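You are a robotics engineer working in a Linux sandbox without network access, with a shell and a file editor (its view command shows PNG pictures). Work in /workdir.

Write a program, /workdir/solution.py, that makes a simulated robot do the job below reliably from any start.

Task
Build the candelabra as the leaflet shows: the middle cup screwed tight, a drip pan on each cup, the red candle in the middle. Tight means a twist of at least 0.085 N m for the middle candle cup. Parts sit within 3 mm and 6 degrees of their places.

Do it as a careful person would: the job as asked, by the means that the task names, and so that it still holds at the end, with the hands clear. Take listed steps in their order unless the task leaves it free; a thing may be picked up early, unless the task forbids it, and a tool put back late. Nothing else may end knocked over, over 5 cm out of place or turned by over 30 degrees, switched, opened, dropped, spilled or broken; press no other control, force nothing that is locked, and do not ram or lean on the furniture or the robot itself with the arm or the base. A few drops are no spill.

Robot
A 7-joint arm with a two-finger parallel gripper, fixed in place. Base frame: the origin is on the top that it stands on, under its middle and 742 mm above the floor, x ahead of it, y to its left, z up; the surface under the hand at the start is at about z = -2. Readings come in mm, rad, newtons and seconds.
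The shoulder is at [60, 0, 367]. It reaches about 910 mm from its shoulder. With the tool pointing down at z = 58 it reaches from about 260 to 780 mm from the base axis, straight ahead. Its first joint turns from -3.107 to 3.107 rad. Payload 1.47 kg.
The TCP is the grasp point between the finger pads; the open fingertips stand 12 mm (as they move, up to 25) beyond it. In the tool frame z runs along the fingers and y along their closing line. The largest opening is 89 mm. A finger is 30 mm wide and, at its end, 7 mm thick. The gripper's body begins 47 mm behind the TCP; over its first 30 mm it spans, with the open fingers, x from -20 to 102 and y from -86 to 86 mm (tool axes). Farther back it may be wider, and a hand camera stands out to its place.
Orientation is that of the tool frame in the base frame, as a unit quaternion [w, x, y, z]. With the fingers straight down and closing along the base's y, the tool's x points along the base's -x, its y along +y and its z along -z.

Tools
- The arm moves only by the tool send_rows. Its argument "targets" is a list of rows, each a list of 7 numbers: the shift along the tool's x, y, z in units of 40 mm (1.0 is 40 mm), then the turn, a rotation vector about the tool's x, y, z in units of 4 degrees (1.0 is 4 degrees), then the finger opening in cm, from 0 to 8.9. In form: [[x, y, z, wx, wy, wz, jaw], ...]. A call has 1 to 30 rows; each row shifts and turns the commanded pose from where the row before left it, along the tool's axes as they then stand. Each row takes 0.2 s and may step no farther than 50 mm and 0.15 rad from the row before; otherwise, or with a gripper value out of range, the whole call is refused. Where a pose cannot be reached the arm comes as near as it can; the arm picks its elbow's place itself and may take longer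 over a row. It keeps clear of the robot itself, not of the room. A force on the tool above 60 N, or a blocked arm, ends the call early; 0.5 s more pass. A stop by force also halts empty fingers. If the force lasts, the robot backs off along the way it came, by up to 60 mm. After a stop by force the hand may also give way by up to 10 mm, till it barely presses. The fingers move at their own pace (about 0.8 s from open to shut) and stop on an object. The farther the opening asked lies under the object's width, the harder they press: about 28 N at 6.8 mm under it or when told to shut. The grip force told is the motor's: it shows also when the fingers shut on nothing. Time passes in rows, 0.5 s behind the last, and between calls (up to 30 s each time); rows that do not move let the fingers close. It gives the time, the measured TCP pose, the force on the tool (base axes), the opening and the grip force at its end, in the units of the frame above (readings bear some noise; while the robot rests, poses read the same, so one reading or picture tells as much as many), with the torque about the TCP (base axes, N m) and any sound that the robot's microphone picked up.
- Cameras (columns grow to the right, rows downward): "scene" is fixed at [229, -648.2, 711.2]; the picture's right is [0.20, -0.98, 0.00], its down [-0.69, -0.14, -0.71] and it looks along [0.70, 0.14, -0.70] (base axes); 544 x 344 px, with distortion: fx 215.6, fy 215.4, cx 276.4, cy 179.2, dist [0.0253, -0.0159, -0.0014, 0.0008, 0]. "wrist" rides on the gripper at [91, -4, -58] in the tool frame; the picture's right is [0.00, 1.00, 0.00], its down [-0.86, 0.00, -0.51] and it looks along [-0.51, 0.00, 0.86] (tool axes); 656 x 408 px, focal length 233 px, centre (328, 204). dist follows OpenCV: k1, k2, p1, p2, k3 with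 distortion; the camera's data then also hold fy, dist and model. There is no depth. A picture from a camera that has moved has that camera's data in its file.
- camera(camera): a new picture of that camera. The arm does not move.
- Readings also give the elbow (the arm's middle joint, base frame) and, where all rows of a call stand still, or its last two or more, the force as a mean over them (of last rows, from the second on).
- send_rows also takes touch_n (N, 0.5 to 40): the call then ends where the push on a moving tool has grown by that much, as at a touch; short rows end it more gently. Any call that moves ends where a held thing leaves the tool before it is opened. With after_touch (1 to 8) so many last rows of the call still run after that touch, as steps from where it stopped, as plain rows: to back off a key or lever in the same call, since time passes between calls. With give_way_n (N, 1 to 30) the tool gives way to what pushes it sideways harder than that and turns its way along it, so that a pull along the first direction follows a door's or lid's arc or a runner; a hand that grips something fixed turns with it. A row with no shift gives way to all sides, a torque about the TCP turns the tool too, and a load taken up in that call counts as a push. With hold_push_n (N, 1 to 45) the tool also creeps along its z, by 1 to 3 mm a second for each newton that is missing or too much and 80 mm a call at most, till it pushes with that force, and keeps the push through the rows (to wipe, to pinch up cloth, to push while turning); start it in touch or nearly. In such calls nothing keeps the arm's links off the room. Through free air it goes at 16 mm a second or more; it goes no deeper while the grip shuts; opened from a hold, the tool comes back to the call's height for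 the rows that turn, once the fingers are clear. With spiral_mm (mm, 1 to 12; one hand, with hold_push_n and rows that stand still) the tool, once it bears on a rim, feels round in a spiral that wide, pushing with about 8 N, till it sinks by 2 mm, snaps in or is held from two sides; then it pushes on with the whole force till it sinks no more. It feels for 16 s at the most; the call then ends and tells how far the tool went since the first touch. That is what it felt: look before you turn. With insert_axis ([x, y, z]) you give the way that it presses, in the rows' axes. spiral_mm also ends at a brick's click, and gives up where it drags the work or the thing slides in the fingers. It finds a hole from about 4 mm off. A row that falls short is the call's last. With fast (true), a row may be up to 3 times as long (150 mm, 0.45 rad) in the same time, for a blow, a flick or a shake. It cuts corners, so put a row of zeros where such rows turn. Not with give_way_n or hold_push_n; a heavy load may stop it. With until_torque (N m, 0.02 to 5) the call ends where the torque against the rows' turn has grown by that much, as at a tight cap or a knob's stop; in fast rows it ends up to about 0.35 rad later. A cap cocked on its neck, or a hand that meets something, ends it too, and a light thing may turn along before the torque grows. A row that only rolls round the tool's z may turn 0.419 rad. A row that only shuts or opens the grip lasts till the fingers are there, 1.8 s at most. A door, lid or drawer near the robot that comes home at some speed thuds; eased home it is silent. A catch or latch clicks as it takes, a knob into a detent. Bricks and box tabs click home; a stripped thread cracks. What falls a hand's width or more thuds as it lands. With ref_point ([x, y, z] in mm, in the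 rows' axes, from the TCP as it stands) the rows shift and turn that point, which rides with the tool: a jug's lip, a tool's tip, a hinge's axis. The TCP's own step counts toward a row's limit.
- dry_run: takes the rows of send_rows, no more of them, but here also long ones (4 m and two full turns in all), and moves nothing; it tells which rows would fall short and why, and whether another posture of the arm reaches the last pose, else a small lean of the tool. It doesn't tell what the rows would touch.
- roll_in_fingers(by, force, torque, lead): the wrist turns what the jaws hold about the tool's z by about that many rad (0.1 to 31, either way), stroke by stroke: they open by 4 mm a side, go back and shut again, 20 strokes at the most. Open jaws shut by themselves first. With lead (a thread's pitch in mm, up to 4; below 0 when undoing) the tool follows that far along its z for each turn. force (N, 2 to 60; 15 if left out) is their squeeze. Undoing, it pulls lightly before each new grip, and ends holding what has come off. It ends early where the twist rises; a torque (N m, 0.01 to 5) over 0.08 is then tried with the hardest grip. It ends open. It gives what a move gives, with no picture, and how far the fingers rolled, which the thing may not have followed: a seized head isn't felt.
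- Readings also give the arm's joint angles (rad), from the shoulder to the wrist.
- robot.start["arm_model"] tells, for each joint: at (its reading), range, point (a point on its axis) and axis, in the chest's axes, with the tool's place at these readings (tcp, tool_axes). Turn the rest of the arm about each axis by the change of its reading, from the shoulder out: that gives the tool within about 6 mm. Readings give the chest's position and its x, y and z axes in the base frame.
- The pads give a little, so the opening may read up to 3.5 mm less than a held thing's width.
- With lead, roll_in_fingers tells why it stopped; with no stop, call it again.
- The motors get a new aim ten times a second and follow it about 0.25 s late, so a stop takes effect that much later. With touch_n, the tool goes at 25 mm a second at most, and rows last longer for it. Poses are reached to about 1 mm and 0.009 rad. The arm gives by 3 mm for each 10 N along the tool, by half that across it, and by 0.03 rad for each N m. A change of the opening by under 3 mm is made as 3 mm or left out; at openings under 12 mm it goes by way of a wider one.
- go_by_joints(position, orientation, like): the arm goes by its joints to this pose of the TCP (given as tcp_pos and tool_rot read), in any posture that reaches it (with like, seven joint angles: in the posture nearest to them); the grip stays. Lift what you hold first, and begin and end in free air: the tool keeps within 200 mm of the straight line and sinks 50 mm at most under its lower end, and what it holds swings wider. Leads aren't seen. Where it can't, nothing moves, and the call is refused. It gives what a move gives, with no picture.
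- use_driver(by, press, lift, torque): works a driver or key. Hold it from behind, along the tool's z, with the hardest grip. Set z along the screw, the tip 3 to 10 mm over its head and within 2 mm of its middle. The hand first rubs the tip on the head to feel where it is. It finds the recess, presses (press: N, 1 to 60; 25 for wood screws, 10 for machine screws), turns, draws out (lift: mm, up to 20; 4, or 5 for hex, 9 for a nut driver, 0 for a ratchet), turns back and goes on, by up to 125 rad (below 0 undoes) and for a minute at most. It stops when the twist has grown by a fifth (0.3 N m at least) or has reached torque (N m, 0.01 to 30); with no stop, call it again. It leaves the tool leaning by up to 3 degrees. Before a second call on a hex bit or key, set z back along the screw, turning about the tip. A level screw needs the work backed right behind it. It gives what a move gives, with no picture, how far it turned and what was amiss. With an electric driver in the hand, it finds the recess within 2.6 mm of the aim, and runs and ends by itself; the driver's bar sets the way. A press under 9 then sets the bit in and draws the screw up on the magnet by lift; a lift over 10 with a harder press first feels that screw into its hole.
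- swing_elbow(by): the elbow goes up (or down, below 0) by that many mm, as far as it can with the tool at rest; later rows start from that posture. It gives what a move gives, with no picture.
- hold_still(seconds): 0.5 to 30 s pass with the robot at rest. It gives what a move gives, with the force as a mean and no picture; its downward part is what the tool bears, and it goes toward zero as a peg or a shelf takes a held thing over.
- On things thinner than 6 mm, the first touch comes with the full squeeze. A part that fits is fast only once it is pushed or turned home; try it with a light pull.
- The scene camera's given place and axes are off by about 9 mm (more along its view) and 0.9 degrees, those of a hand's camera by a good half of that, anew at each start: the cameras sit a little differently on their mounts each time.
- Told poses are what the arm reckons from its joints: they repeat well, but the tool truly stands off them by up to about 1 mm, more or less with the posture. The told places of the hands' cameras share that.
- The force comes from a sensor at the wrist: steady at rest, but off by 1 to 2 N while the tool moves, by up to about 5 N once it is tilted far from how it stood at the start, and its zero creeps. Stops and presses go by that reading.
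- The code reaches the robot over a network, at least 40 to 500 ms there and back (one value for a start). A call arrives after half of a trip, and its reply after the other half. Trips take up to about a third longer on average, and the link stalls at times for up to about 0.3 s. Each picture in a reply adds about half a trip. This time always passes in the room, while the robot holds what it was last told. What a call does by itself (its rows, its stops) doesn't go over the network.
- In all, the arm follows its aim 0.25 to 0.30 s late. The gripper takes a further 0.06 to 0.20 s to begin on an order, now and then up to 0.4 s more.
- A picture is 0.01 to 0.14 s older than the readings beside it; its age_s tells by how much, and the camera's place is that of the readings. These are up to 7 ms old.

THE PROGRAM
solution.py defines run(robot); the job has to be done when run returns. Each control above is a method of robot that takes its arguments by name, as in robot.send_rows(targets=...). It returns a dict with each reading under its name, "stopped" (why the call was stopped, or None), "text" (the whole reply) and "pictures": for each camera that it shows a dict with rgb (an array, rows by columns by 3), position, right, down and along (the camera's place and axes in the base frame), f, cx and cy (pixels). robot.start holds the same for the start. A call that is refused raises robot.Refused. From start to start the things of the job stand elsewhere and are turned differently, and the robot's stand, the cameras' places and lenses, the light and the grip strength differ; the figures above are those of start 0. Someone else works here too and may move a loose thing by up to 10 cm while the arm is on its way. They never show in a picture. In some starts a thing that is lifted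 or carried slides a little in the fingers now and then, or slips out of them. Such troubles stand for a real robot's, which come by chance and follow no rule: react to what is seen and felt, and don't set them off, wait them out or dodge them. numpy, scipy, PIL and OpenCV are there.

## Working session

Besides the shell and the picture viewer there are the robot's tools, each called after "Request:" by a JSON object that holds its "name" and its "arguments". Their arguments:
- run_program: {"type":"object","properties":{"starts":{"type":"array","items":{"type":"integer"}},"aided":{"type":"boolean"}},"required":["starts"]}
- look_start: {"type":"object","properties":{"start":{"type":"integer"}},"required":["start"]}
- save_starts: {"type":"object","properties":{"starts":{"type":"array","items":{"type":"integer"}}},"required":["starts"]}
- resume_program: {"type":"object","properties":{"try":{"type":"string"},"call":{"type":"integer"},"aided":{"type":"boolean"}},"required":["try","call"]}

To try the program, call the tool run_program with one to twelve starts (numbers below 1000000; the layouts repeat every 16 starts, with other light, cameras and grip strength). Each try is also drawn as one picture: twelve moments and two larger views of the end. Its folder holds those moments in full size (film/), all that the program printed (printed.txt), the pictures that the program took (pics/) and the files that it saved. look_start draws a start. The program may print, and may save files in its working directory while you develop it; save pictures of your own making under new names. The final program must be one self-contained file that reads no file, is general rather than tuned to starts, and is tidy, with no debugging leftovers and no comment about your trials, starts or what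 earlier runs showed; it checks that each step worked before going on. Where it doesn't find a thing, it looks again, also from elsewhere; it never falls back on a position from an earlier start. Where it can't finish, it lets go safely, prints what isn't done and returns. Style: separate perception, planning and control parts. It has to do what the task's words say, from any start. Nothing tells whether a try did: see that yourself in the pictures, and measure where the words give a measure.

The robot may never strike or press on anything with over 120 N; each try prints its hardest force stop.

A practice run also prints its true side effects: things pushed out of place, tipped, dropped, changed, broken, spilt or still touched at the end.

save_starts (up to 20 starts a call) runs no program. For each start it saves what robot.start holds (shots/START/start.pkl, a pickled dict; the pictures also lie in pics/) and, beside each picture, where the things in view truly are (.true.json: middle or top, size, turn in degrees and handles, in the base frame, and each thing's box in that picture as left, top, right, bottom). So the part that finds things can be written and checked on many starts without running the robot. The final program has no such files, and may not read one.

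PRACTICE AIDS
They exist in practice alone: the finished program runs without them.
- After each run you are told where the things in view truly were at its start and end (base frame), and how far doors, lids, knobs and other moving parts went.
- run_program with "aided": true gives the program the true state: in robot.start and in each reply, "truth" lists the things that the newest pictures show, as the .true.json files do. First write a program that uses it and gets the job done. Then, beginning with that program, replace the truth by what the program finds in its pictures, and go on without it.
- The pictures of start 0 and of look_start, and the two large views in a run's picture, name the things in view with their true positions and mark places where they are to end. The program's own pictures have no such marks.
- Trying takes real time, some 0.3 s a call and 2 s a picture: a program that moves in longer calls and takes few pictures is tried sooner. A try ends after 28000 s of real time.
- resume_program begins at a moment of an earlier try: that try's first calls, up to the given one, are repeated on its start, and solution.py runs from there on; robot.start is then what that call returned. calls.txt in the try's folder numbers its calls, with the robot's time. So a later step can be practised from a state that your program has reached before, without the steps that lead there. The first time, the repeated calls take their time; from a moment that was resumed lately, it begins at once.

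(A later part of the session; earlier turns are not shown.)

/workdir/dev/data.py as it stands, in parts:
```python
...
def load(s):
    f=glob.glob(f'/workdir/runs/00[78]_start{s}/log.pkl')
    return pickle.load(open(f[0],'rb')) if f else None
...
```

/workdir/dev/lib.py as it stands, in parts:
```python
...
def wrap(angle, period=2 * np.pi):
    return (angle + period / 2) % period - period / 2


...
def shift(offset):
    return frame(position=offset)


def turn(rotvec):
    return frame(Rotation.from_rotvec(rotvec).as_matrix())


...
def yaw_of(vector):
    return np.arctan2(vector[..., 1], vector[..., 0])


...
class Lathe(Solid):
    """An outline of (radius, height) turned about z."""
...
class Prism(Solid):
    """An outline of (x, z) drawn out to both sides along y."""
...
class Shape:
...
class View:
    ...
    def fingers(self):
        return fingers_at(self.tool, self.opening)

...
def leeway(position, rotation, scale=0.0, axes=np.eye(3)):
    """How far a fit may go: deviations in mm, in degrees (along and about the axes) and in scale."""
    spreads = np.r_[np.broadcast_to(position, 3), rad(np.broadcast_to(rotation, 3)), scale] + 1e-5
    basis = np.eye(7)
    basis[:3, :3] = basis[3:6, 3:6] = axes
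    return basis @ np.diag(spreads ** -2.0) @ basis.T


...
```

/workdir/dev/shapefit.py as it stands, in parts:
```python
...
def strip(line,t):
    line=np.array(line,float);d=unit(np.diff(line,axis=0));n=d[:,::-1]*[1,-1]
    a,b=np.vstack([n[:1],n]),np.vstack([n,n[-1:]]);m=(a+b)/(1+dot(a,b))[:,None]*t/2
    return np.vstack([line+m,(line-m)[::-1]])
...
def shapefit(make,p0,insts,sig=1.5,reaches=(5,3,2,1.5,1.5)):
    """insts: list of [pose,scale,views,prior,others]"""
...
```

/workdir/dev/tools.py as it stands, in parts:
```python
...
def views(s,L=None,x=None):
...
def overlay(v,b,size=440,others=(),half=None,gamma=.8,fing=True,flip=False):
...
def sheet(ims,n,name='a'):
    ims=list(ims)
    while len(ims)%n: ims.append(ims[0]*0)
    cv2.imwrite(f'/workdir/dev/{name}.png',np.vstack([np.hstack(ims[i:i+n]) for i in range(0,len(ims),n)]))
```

View /workdir/dev/a.png

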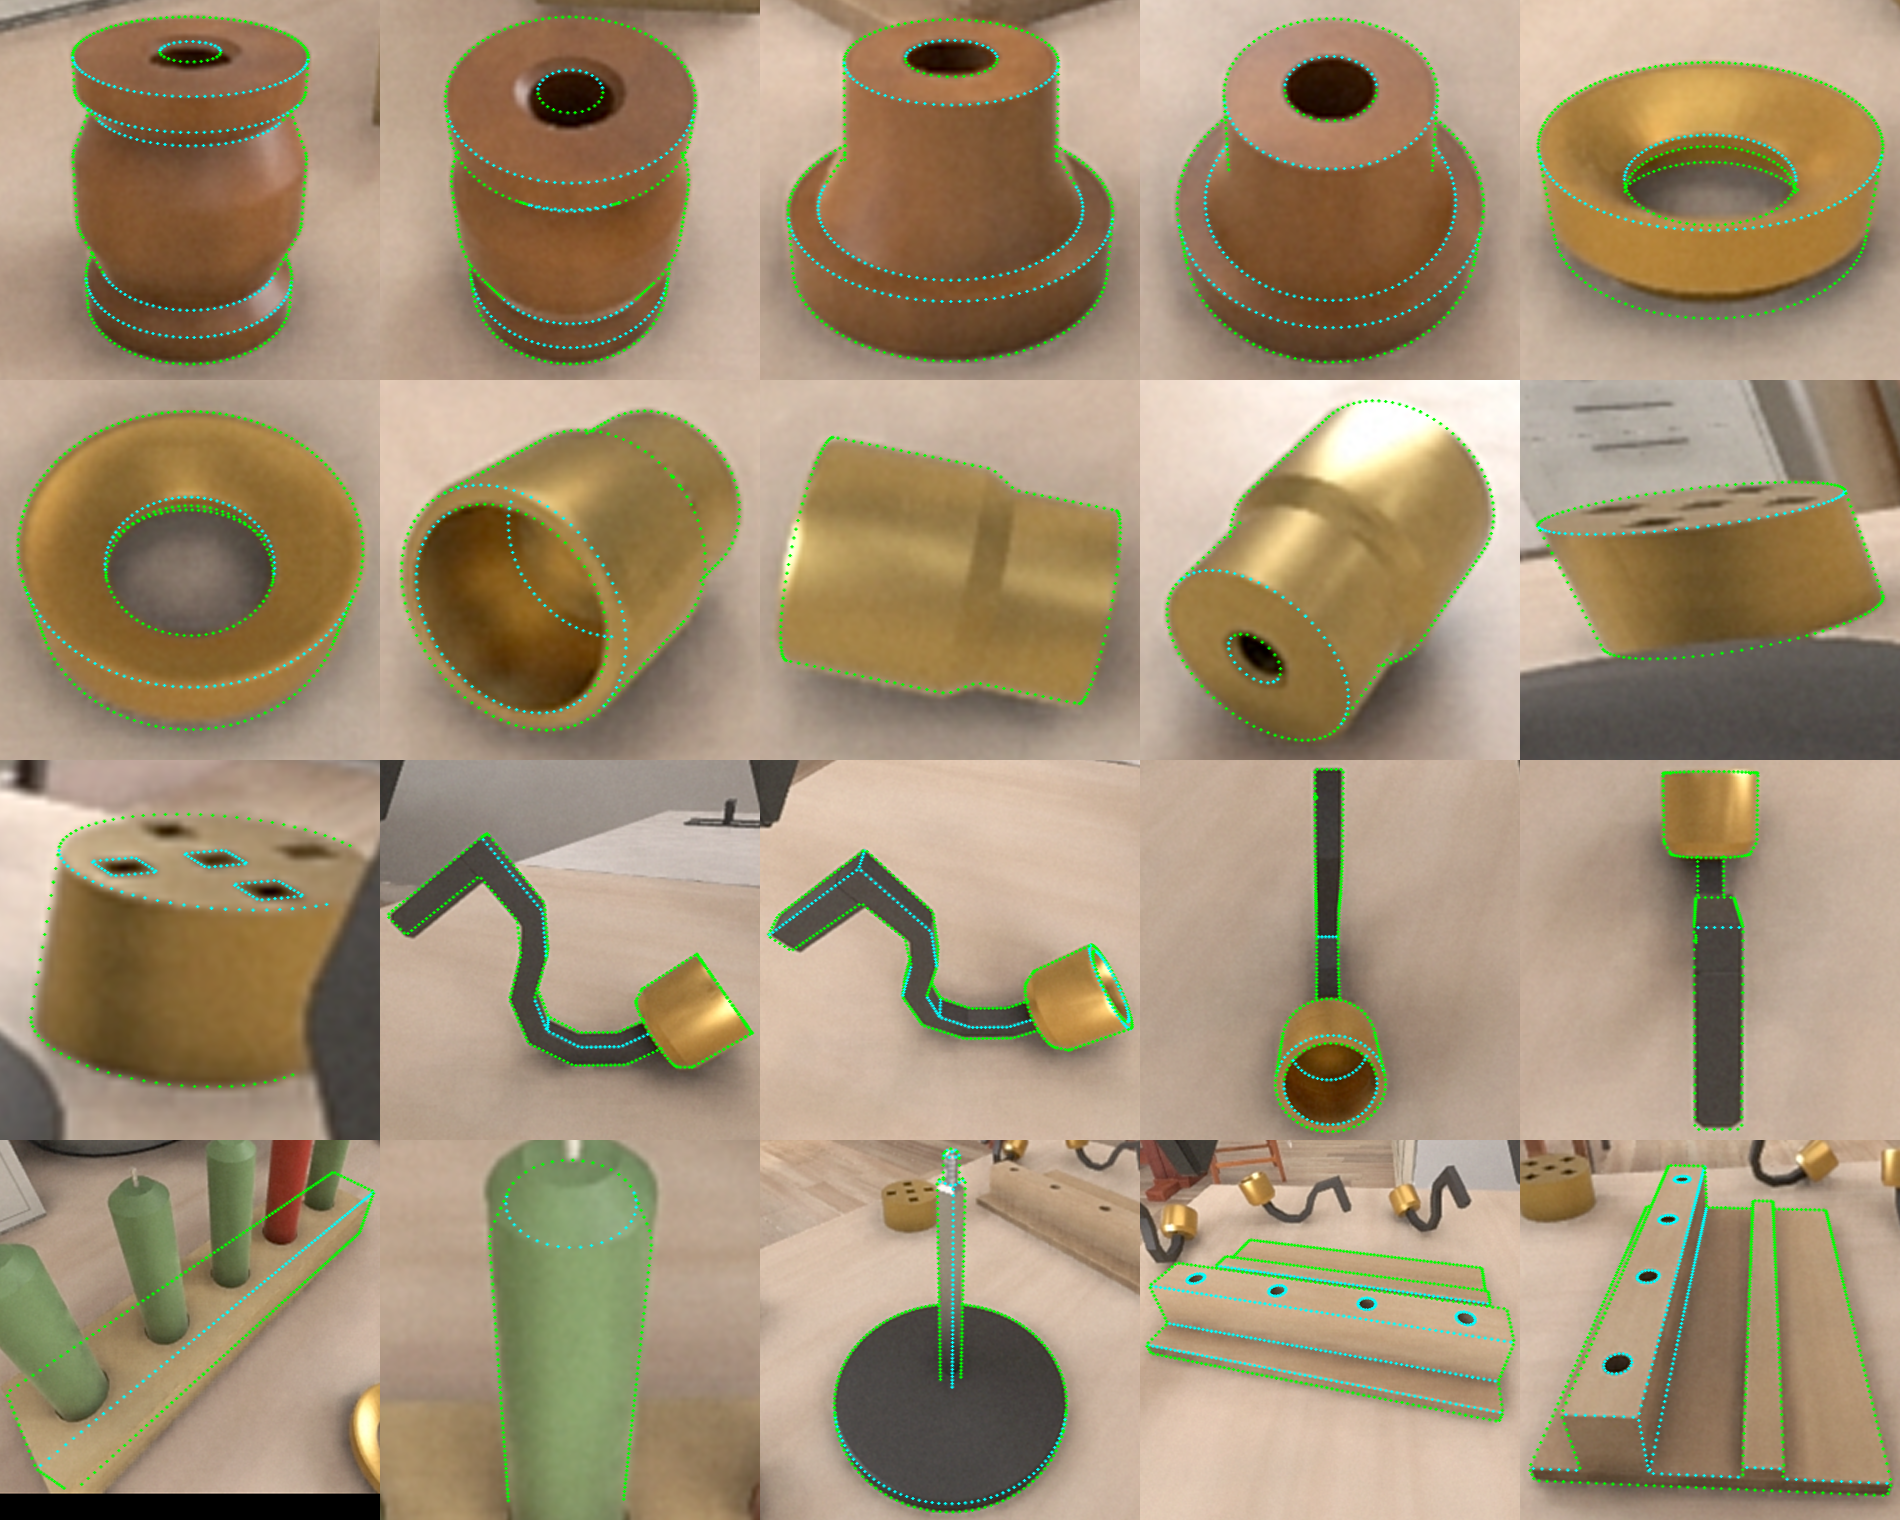

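```bash
cd /workdir; cat > dev/sf2.py <<'E'
from shapefit import *
L=pickle.load(open('runs/009_start12/log.pkl','rb'));V=views(12,L);V0=views(12);V1=views(12,pickle.load(open('runs/004_start12/log.pkl','rb')))
for v in V+V0+V1: v.table_colour=np.array([185,160,138.])
g=lambda t:[v for v in V+V1 if v.tag==t];s=1.007;out=[]
up=leeway((3,3,0),(0,0,5))
def do(make,p,pose,VV,prior=up,oth=[],show=(0,1),**k):
    b=shapefit(make,p,[[pose,s,VV,prior,oth]],**k)[0]
    for i in show: out.append(overlay(VV[i],b,380,oth,flip=True))
    return b
def column(p):
    a,b,c,d,e,f,h,r,k=p
    return Shape('column',[Lathe([(r,k),(r+k,0),(a,0),(a,b),(c,d),(e,f),(e,h-f),(c,h-d),(a,h-b),(a,h),(r+k,h),(r,h-k)],WARM)])
def pan(p):
    a,h,c,d,e,b,a0=p
    return Shape('pan',[Lathe([(14.5,0),(a0,0),(a,b),(a,h),(c,h),(d,e),(d,4.4),(14.5,4.4)],WARM)])
def arm(p):
    t,w,z0,x1,x2,z2,x3,z3,x4,z4,x5,z5,x6,z6,xc,zb,rb,zs,rc,zt,ri,k,dp=p
    S=strip([(-k,z0),(x1,z0),(x2,z2),(x3,z3),(x4,z4),(x5,z5),(x6,z6),(xc,zb+1)],t)
    S=np.vstack([S[1:],[(-k,1),(1-k,0),(k-1,0),(k,1),(k,z0-t/2)]])
    arm.S=S
    return Shape('arm',[Prism(S,w,DARK),Lathe([(0,zb),(rb,zb),(rc,zs),(rc,zt),(ri,zt),(10.6,zt-2),(10.6,zt-dp),(0,zt-dp)],WARM,shift(xc*X))])
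def foot(p):
    b,w,h,rs,ht=p
    return Shape('foot',[Lathe([(0,0),(60,0),(60,b-1.2),(58.8,b),(0,b)],DARK),box((-w,-w,3),(w,w,h),PLAIN),Lathe([(0,h-1),(rs,h-1),(rs,ht-1.6),(rs-1.4,ht),(0,ht)],PLAIN)])
do(column,[16.3,4.8,14,7.8,17.1,15.6,41.5,5.8,1.3],shift([407,-6,-.85]),g('column'),show=(1,))
do(pan,[22.7,14.5,21.7,11.6,7.5,5,17],shift([604,148,-.85]),g('pan'))
do(arm,[6.86, 7.53, 30, 19.27, 29.03, 23.19, 37.44, 12.01, 50.29, 7.37, 63.08, 12.43, 71.6, 23.93, 73.28, 36.23, 11.74, 39.72, 13.65, 59.41, 11.56,3.75,18],shift([587,-344,30])@turn(rad(161)*Z)@turn(rad(52)*Y)@shift([-41.6,0,-30]),g('arm'),leeway(3,5),show=(0,2));print(arm.S.round(1).tolist())
Tb=shift([280,137,-.85])@turn(rad(-44.3)*Z)
b=do(block,[113,22,22],Tb,g('candle')+g('column')+V0[:3],leeway(0,0),sig=8,reaches=(6,5,3,2),show=(2,))
do(candle,[10,94,1.5,102],shift([280,137,3.6]),g('candle'),leeway((3,3,0),1),[b],show=(0,1,))
insts=[];fi=[]
def finger(p):
    a,t,b,c,e,y0=p
    return Shape('finger',[box((-a,2,-41),(a,t,e),DARK),box((-b,y0,-40),(b,2.5,e-c),DARK),box((-6.5,6,-48),(6.5,14,-12),None),FINGER.solids[3]])
for st in STARTS:
    VV=views(st);f=[t for t in VV[12].truth if 'foot' in t['name']][0]
    if st in(11,13):continue
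    insts.append([shift([*f['centre'][:2],f['foot_top_z'][0]])@turn(rad(f['yaw'])*Z),(f['size'][0]+f['size'][2])/253.3,VV[11:],leeway(3,(0,0,5),.01),[]]);fi.append(f)
B=shapefit(foot,[5.8,3.86,120.7,3.1,133],insts,reaches=(3,2,1.5))
for b,f in zip(B,fi): print((b.position-[*f['centre'][:2],f['foot_top_z'][0]]).round(1),round(b.scale*120-f['size'][0],1),round(np.degrees(wrap(yaw_of(b.pose[:3,0])-rad(f['yaw']))),1),end=' | ')
print()
for i in (0,12,18): v=VV[i];out.append(overlay(v,v.fingers[0],380,fing=False,gamma=.6))
for st in STARTS[:8]:
    VV=views(st)
    for i in (7,12,18):
        v=VV[i];print(st,v.opening,[((fit(f,[v],leeway(3,0),[],(5,3,1.5),with_fingers=False).position-f.position)@v.tool[:3,:3]).round(1).tolist() for f in v.fingers],end=' ')
    print()
sheet(out,4)
E
export OMP_NUM_THREADS=1; time python3 dev/sf2.py
```

```text
column [16.29, 4.86, 14.11, 7.9, 17.14, 15.73, 41.71, 5.64, 1.54] res 0.26 [([406.9, -6.3, -0.8], np.float64(1.007))]
pan [22.58, 14.64, 21.7, 11.78, 7.64, 5.76, 17.69] res 0.34 [([603.8, 148.2, -0.8], np.float64(1.007))]
arm [6.7, 7.53, 29.74, 18.71, 27.91, 23.35, 36.63, 11.69, 49.57, 6.91, 62.34, 12.1, 70.92, 24.13, 72.52, 35.84, 11.59, 39.47, 13.67, 59.1, 11.76, 4.28, 18.69] res 0.37 [([632.5, -359.5, 45.3], np.float64(1.007))]
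[[17.7, 26.4], [25.6, 20.9], [34.5, 8.9], [49.6, 3.3], [64.5, 9.4], [74.1, 22.9], [75.8, 36.4], [69.2, 37.3], [67.7, 25.4], [60.2, 14.8], [49.5, 10.5], [38.7, 14.5], [30.3, 25.8], [19.8, 33.1], [-4.3, 33.1], [-4.3, 1.0], [-3.3, 0.0], [3.3, 0.0], [4.3, 1.0], [4.3, 26.4]]
block [112.06, 26.62, 27.46] res 0.5 [([280.0, 137.0, -0.8], np.float64(1.007))]
candle [10.11, 95.03, 1.73, 101.31] res 0.33 [([279.6, 136.9, 3.6], np.float64(1.007))]
foot [6.91, 3.9, 117.59, 3.03, 133.23] res 0.36 [([609.2, -259.0, -1.5], np.float64(1.11)), ([508.0, -61.0, -5.5], np.float64(0.967)), ([324.5, -273.4, -1.3], np.float64(0.952))]
[ 1.2 -0.   0.5] -0.8 1.1 | [0.  0.  0.5] 0.0 -2.3 | [-0.5 -0.4  1.7] -1.8 -4.4 | [ 0.4 -0.   1.4] -0.6 -1.9 | [-0.3  0.3  1.7] -0.4 2.6 | [-0.2 -0.4  0. ] -0.1 0.0 | [ 0.1 -0.8  1.4] 0.2 -0.1 | [-0.3  0.8  1.8] -0.4 2.3 | [-0.7  0.3  1. ] -0.6 1.6 | [ 0.2 -0.3  0.8] -0.1 0.6 | [-0.5 -0.3  1.2] -1.0 0.1 | [-0.2 -0.2  1.5] -1.3 -0.2 | [-0.2 -0.   0.8] -0.3 -0.7 | 
0 88.8 [[1.4, -0.2, 0.1], [0.1, -0.5, 0.2]] 0 64.9 [[1.2, -0.3, -0.4], [2.4, 0.4, -2.3]] 0 29.6 [[0.7, -0.1, 0.2], [-1.4, -0.6, 0.0]] 
1 88.8 [[-0.3, 0.5, 0.1], [-0.1, -0.2, -0.4]] 1 64.8 [[0.8, -0.0, -1.0], [-0.7, -0.3, 0.8]] 1 30.0 [[-0.9, 0.5, 1.8], [0.1, -0.0, 1.1]] 
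2 88.8 [[1.8, -0.5, -0.6], [2.5, 1.5, -0.8]] 2 64.8 [[-0.4, 0.4, 0.1], [-1.3, 0.1, 1.5]] 2 29.5 [[-0.2, 0.5, 0.3], [-0.9, 0.2, 1.1]] 
3 89.0 [[-1.4, 0.7, 1.0], [-1.3, -0.6, 0.9]] 3 64.6 [[0.2, 0.1, -0.7], [-1.5, -0.7, 0.9]] 3 30.4 [[0.6, -0.1, -3.0], [1.8, 0.5, -4.1]] 
4 88.7 [[0.2, -0.1, -1.3], [1.2, -0.4, -1.6]] 4 64.8 [[-1.3, 0.4, -0.0], [-1.9, -1.3, 1.2]] 4 30.4 [[-0.8, -0.1, 0.7], [-1.4, -0.8, 1.1]] 
5 88.8 [[-0.0, 0.2, -0.2], [0.1, -0.1, -0.0]] 5 64.8 [[-0.8, 0.4, 0.7], [-1.6, -0.8, 2.7]] 5 30.1 [[0.4, -0.1, 0.1], [0.3, 0.1, 0.0]] 
6 88.8 [[-0.4, 0.4, -0.9], [-0.6, -0.4, -0.5]] 6 64.8 [[-1.3, 0.7, 0.9], [-1.1, -0.6, 0.2]] 6 30.0 [[0.9, 0.1, -0.0], [-1.2, -0.4, 1.0]] 
8 88.8 [[-0.4, -0.3, -0.1], [1.7, -0.1, -0.8]] 8 64.8 [[-0.9, -0.1, 0.3], [-0.4, -0.6, -0.3]] 8 29.5 [[-1.3, -0.2, 1.8], [0.3, -0.6, 1.2]] 
real	0m10.918s
user	0m9.196s
sys	0m1.667s
```

View /workdir/dev/a.png

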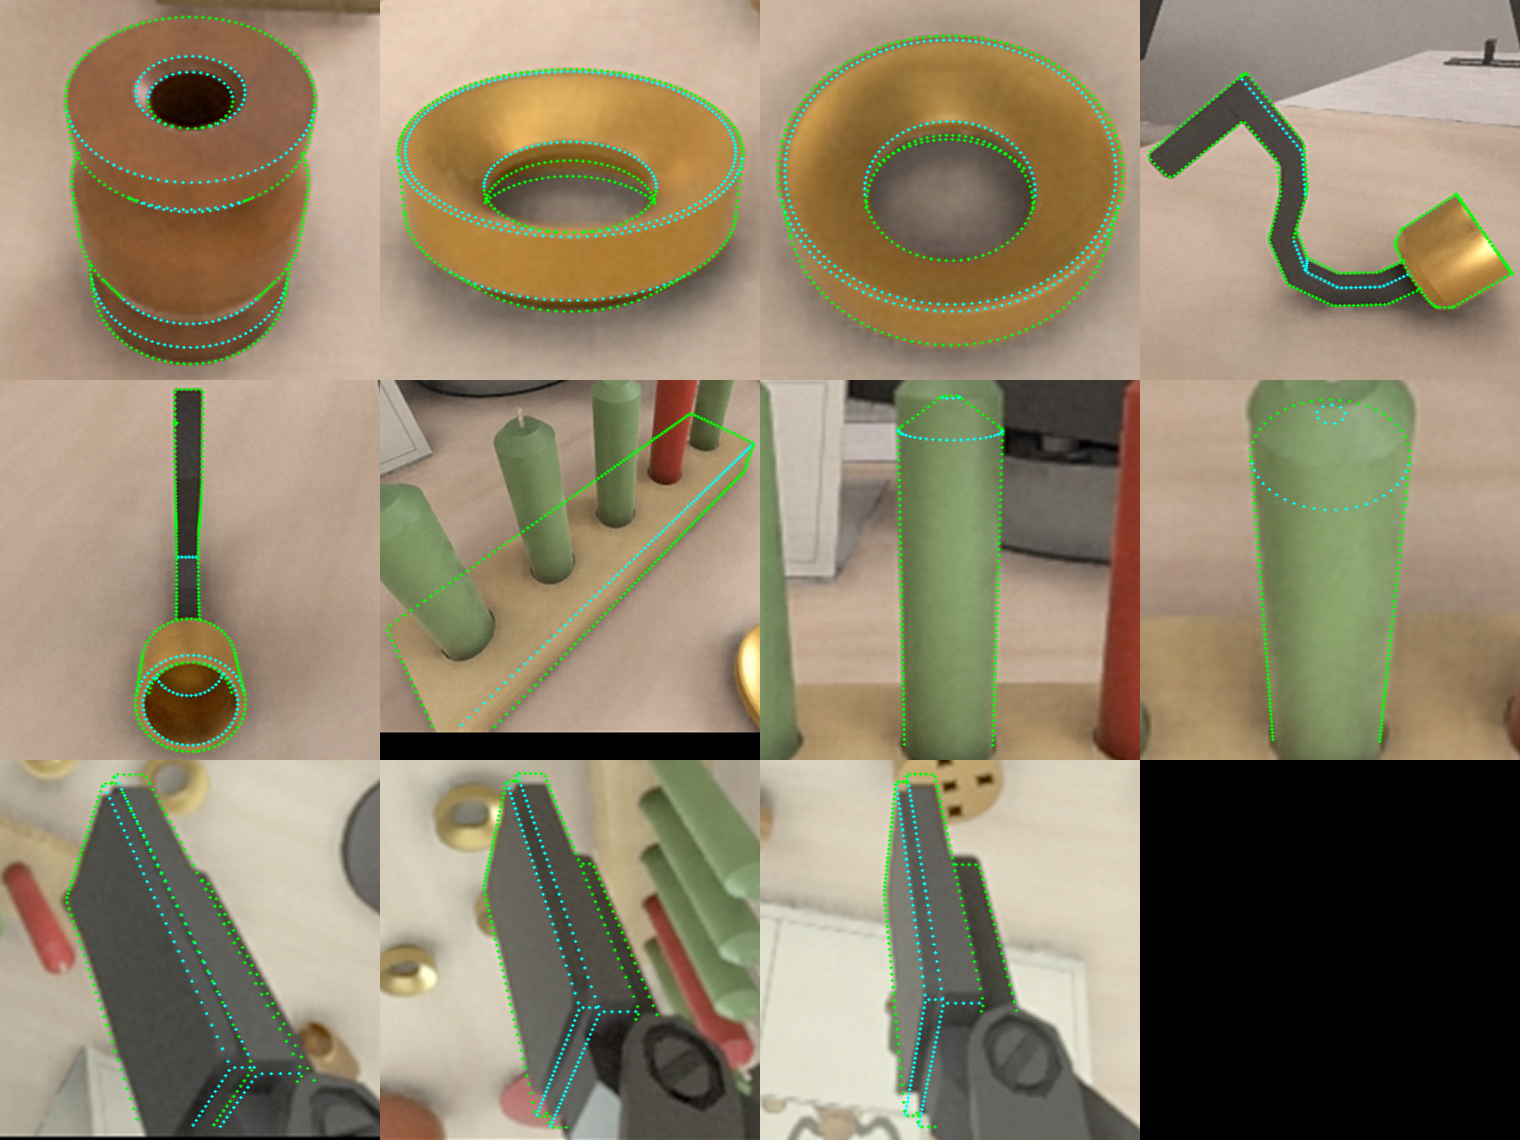

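```bash
cd /workdir && ls -la . src dev runs
```

```text
.:
total 40
drwxr-xr-x  8 agent agent 4096 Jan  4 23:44 .
drwxr-xr-x 22 root  root  4096 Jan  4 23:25 ..
drwxr-xr-x  2 agent agent 4096 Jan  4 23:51 dev
drwxr-xr-x  2 agent agent 4096 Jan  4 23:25 pics
drwxr-xr-x 24 agent agent 4096 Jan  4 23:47 runs
drwxr-xr-x 18 agent agent 4096 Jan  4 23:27 shots
-rw-r--r--  1 agent agent 3683 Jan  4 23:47 solution.py
drwxr-xr-x  2 agent agent 4096 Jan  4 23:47 src
drwxr-xr-x  3 agent agent 4096 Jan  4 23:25 start0

dev:
total 14752
drwxr-xr-x 2 agent agent    4096 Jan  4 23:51 .
drwxr-xr-x 8 agent agent    4096 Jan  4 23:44 ..
-rw-r--r-- 1 agent agent 1766178 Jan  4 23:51 a.png
-rw-r--r-- 1 agent agent 1967664 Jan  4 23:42 b.png
-rw-r--r-- 1 agent agent    1322 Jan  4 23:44 ba.pkl
-rw-r--r-- 1 agent agent    2147 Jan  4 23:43 ba.py
-rw-r--r-- 1 agent agent    1922 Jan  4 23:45 ba2.pkl
-rw-r--r-- 1 agent agent    2358 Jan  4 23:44 ba2.py
-rw-r--r-- 1 agent agent    2124 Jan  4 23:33 base.py
-rwxr-xr-x 1 agent agent     245 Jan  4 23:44 build.sh
-rw-r--r-- 1 agent agent     348 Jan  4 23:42 data.py
-rw-r--r-- 1 agent agent     658 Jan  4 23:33 e1.py
-rw-r--r-- 1 agent agent    1047 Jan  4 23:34 e2.py
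-rw-r--r-- 1 agent agent     606 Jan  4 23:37 e3.py
-rw-r--r-- 1 agent agent     565 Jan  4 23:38 e4.py
-rw-r--r-- 1 agent agent    1415 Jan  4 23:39 e5.py
-rw-r--r-- 1 agent agent    1559 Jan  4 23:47 e6.py
-rw-r--r-- 1 agent agent   98886 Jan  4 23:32 lay.png
-rw-r--r-- 1 agent agent    1524 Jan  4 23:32 lay.py
-rw-r--r-- 1 agent agent   25363 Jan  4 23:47 lib.py
-rw-r--r-- 1 agent agent 2381151 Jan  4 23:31 m_scene0.png
-rw-r--r-- 1 agent agent 2435477 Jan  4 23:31 m_scene1.png
-rw-r--r-- 1 agent agent 3117565 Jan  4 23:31 m_wrist0.png
-rw-r--r-- 1 agent agent 3204858 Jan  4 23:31 m_wrist1.png
-rw-r--r-- 1 agent agent     442 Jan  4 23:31 mont.py
-rw-r--r-- 1 agent agent    3187 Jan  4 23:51 sf2.py
-rw-r--r-- 1 agent agent    5520 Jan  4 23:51 shapefit.py
-rw-r--r-- 1 agent agent    1804 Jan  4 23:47 tools.py

runs:
total 96
drwxr-xr-x 24 agent agent 4096 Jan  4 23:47 .
drwxr-xr-x  8 agent agent 4096 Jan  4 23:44 ..
drwxr-xr-x  3 agent agent 4096 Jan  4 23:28 002_start1
drwxr-xr-x  4 agent agent 4096 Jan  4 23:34 003_start12
drwxr-xr-x  4 agent agent 4096 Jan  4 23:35 004_start12
drwxr-xr-x  4 agent agent 4096 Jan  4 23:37 005_start12
drwxr-xr-x  4 agent agent 4096 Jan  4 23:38 006_start5
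drwxr-xr-x  4 agent agent 4096 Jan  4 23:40 007_start0
drwxr-xr-x  4 agent agent 4096 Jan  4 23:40 007_start1
drwxr-xr-x  4 agent agent 4096 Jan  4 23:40 007_start2
drwxr-xr-x  4 agent agent 4096 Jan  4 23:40 007_start3
drwxr-xr-x  4 agent agent 4096 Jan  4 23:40 007_start4
drwxr-xr-x  4 agent agent 4096 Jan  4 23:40 007_start5
drwxr-xr-x  4 agent agent 4096 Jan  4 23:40 007_start6
drwxr-xr-x  4 agent agent 4096 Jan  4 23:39 007_start7
drwxr-xr-x  4 agent agent 4096 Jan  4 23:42 008_start10
drwxr-xr-x  4 agent agent 4096 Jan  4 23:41 008_start11
drwxr-xr-x  4 agent agent 4096 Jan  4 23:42 008_start12
drwxr-xr-x  4 agent agent 4096 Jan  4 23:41 008_start13
drwxr-xr-x  4 agent agent 4096 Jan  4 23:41 008_start14
drwxr-xr-x  4 agent agent 4096 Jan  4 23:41 008_start15
drwxr-xr-x  4 agent agent 4096 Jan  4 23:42 008_start8
drwxr-xr-x  4 agent agent 4096 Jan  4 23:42 008_start9
drwxr-xr-x  4 agent agent 4096 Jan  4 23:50 009_start12

src:
total 44
drwxr-xr-x 2 agent agent  4096 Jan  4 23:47 .
drwxr-xr-x 8 agent agent  4096 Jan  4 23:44 ..
-rw-r--r-- 1 agent agent  3347 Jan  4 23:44 10_geometry.py
-rw-r--r-- 1 agent agent 10888 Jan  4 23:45 20_solids.py
-rw-r--r-- 1 agent agent   638 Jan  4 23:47 22_parts.py
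-rw-r--r-- 1 agent agent  9007 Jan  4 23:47 30_view.py
-rw-r--r-- 1 agent agent  1475 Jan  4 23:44 40_kinematics.py
```

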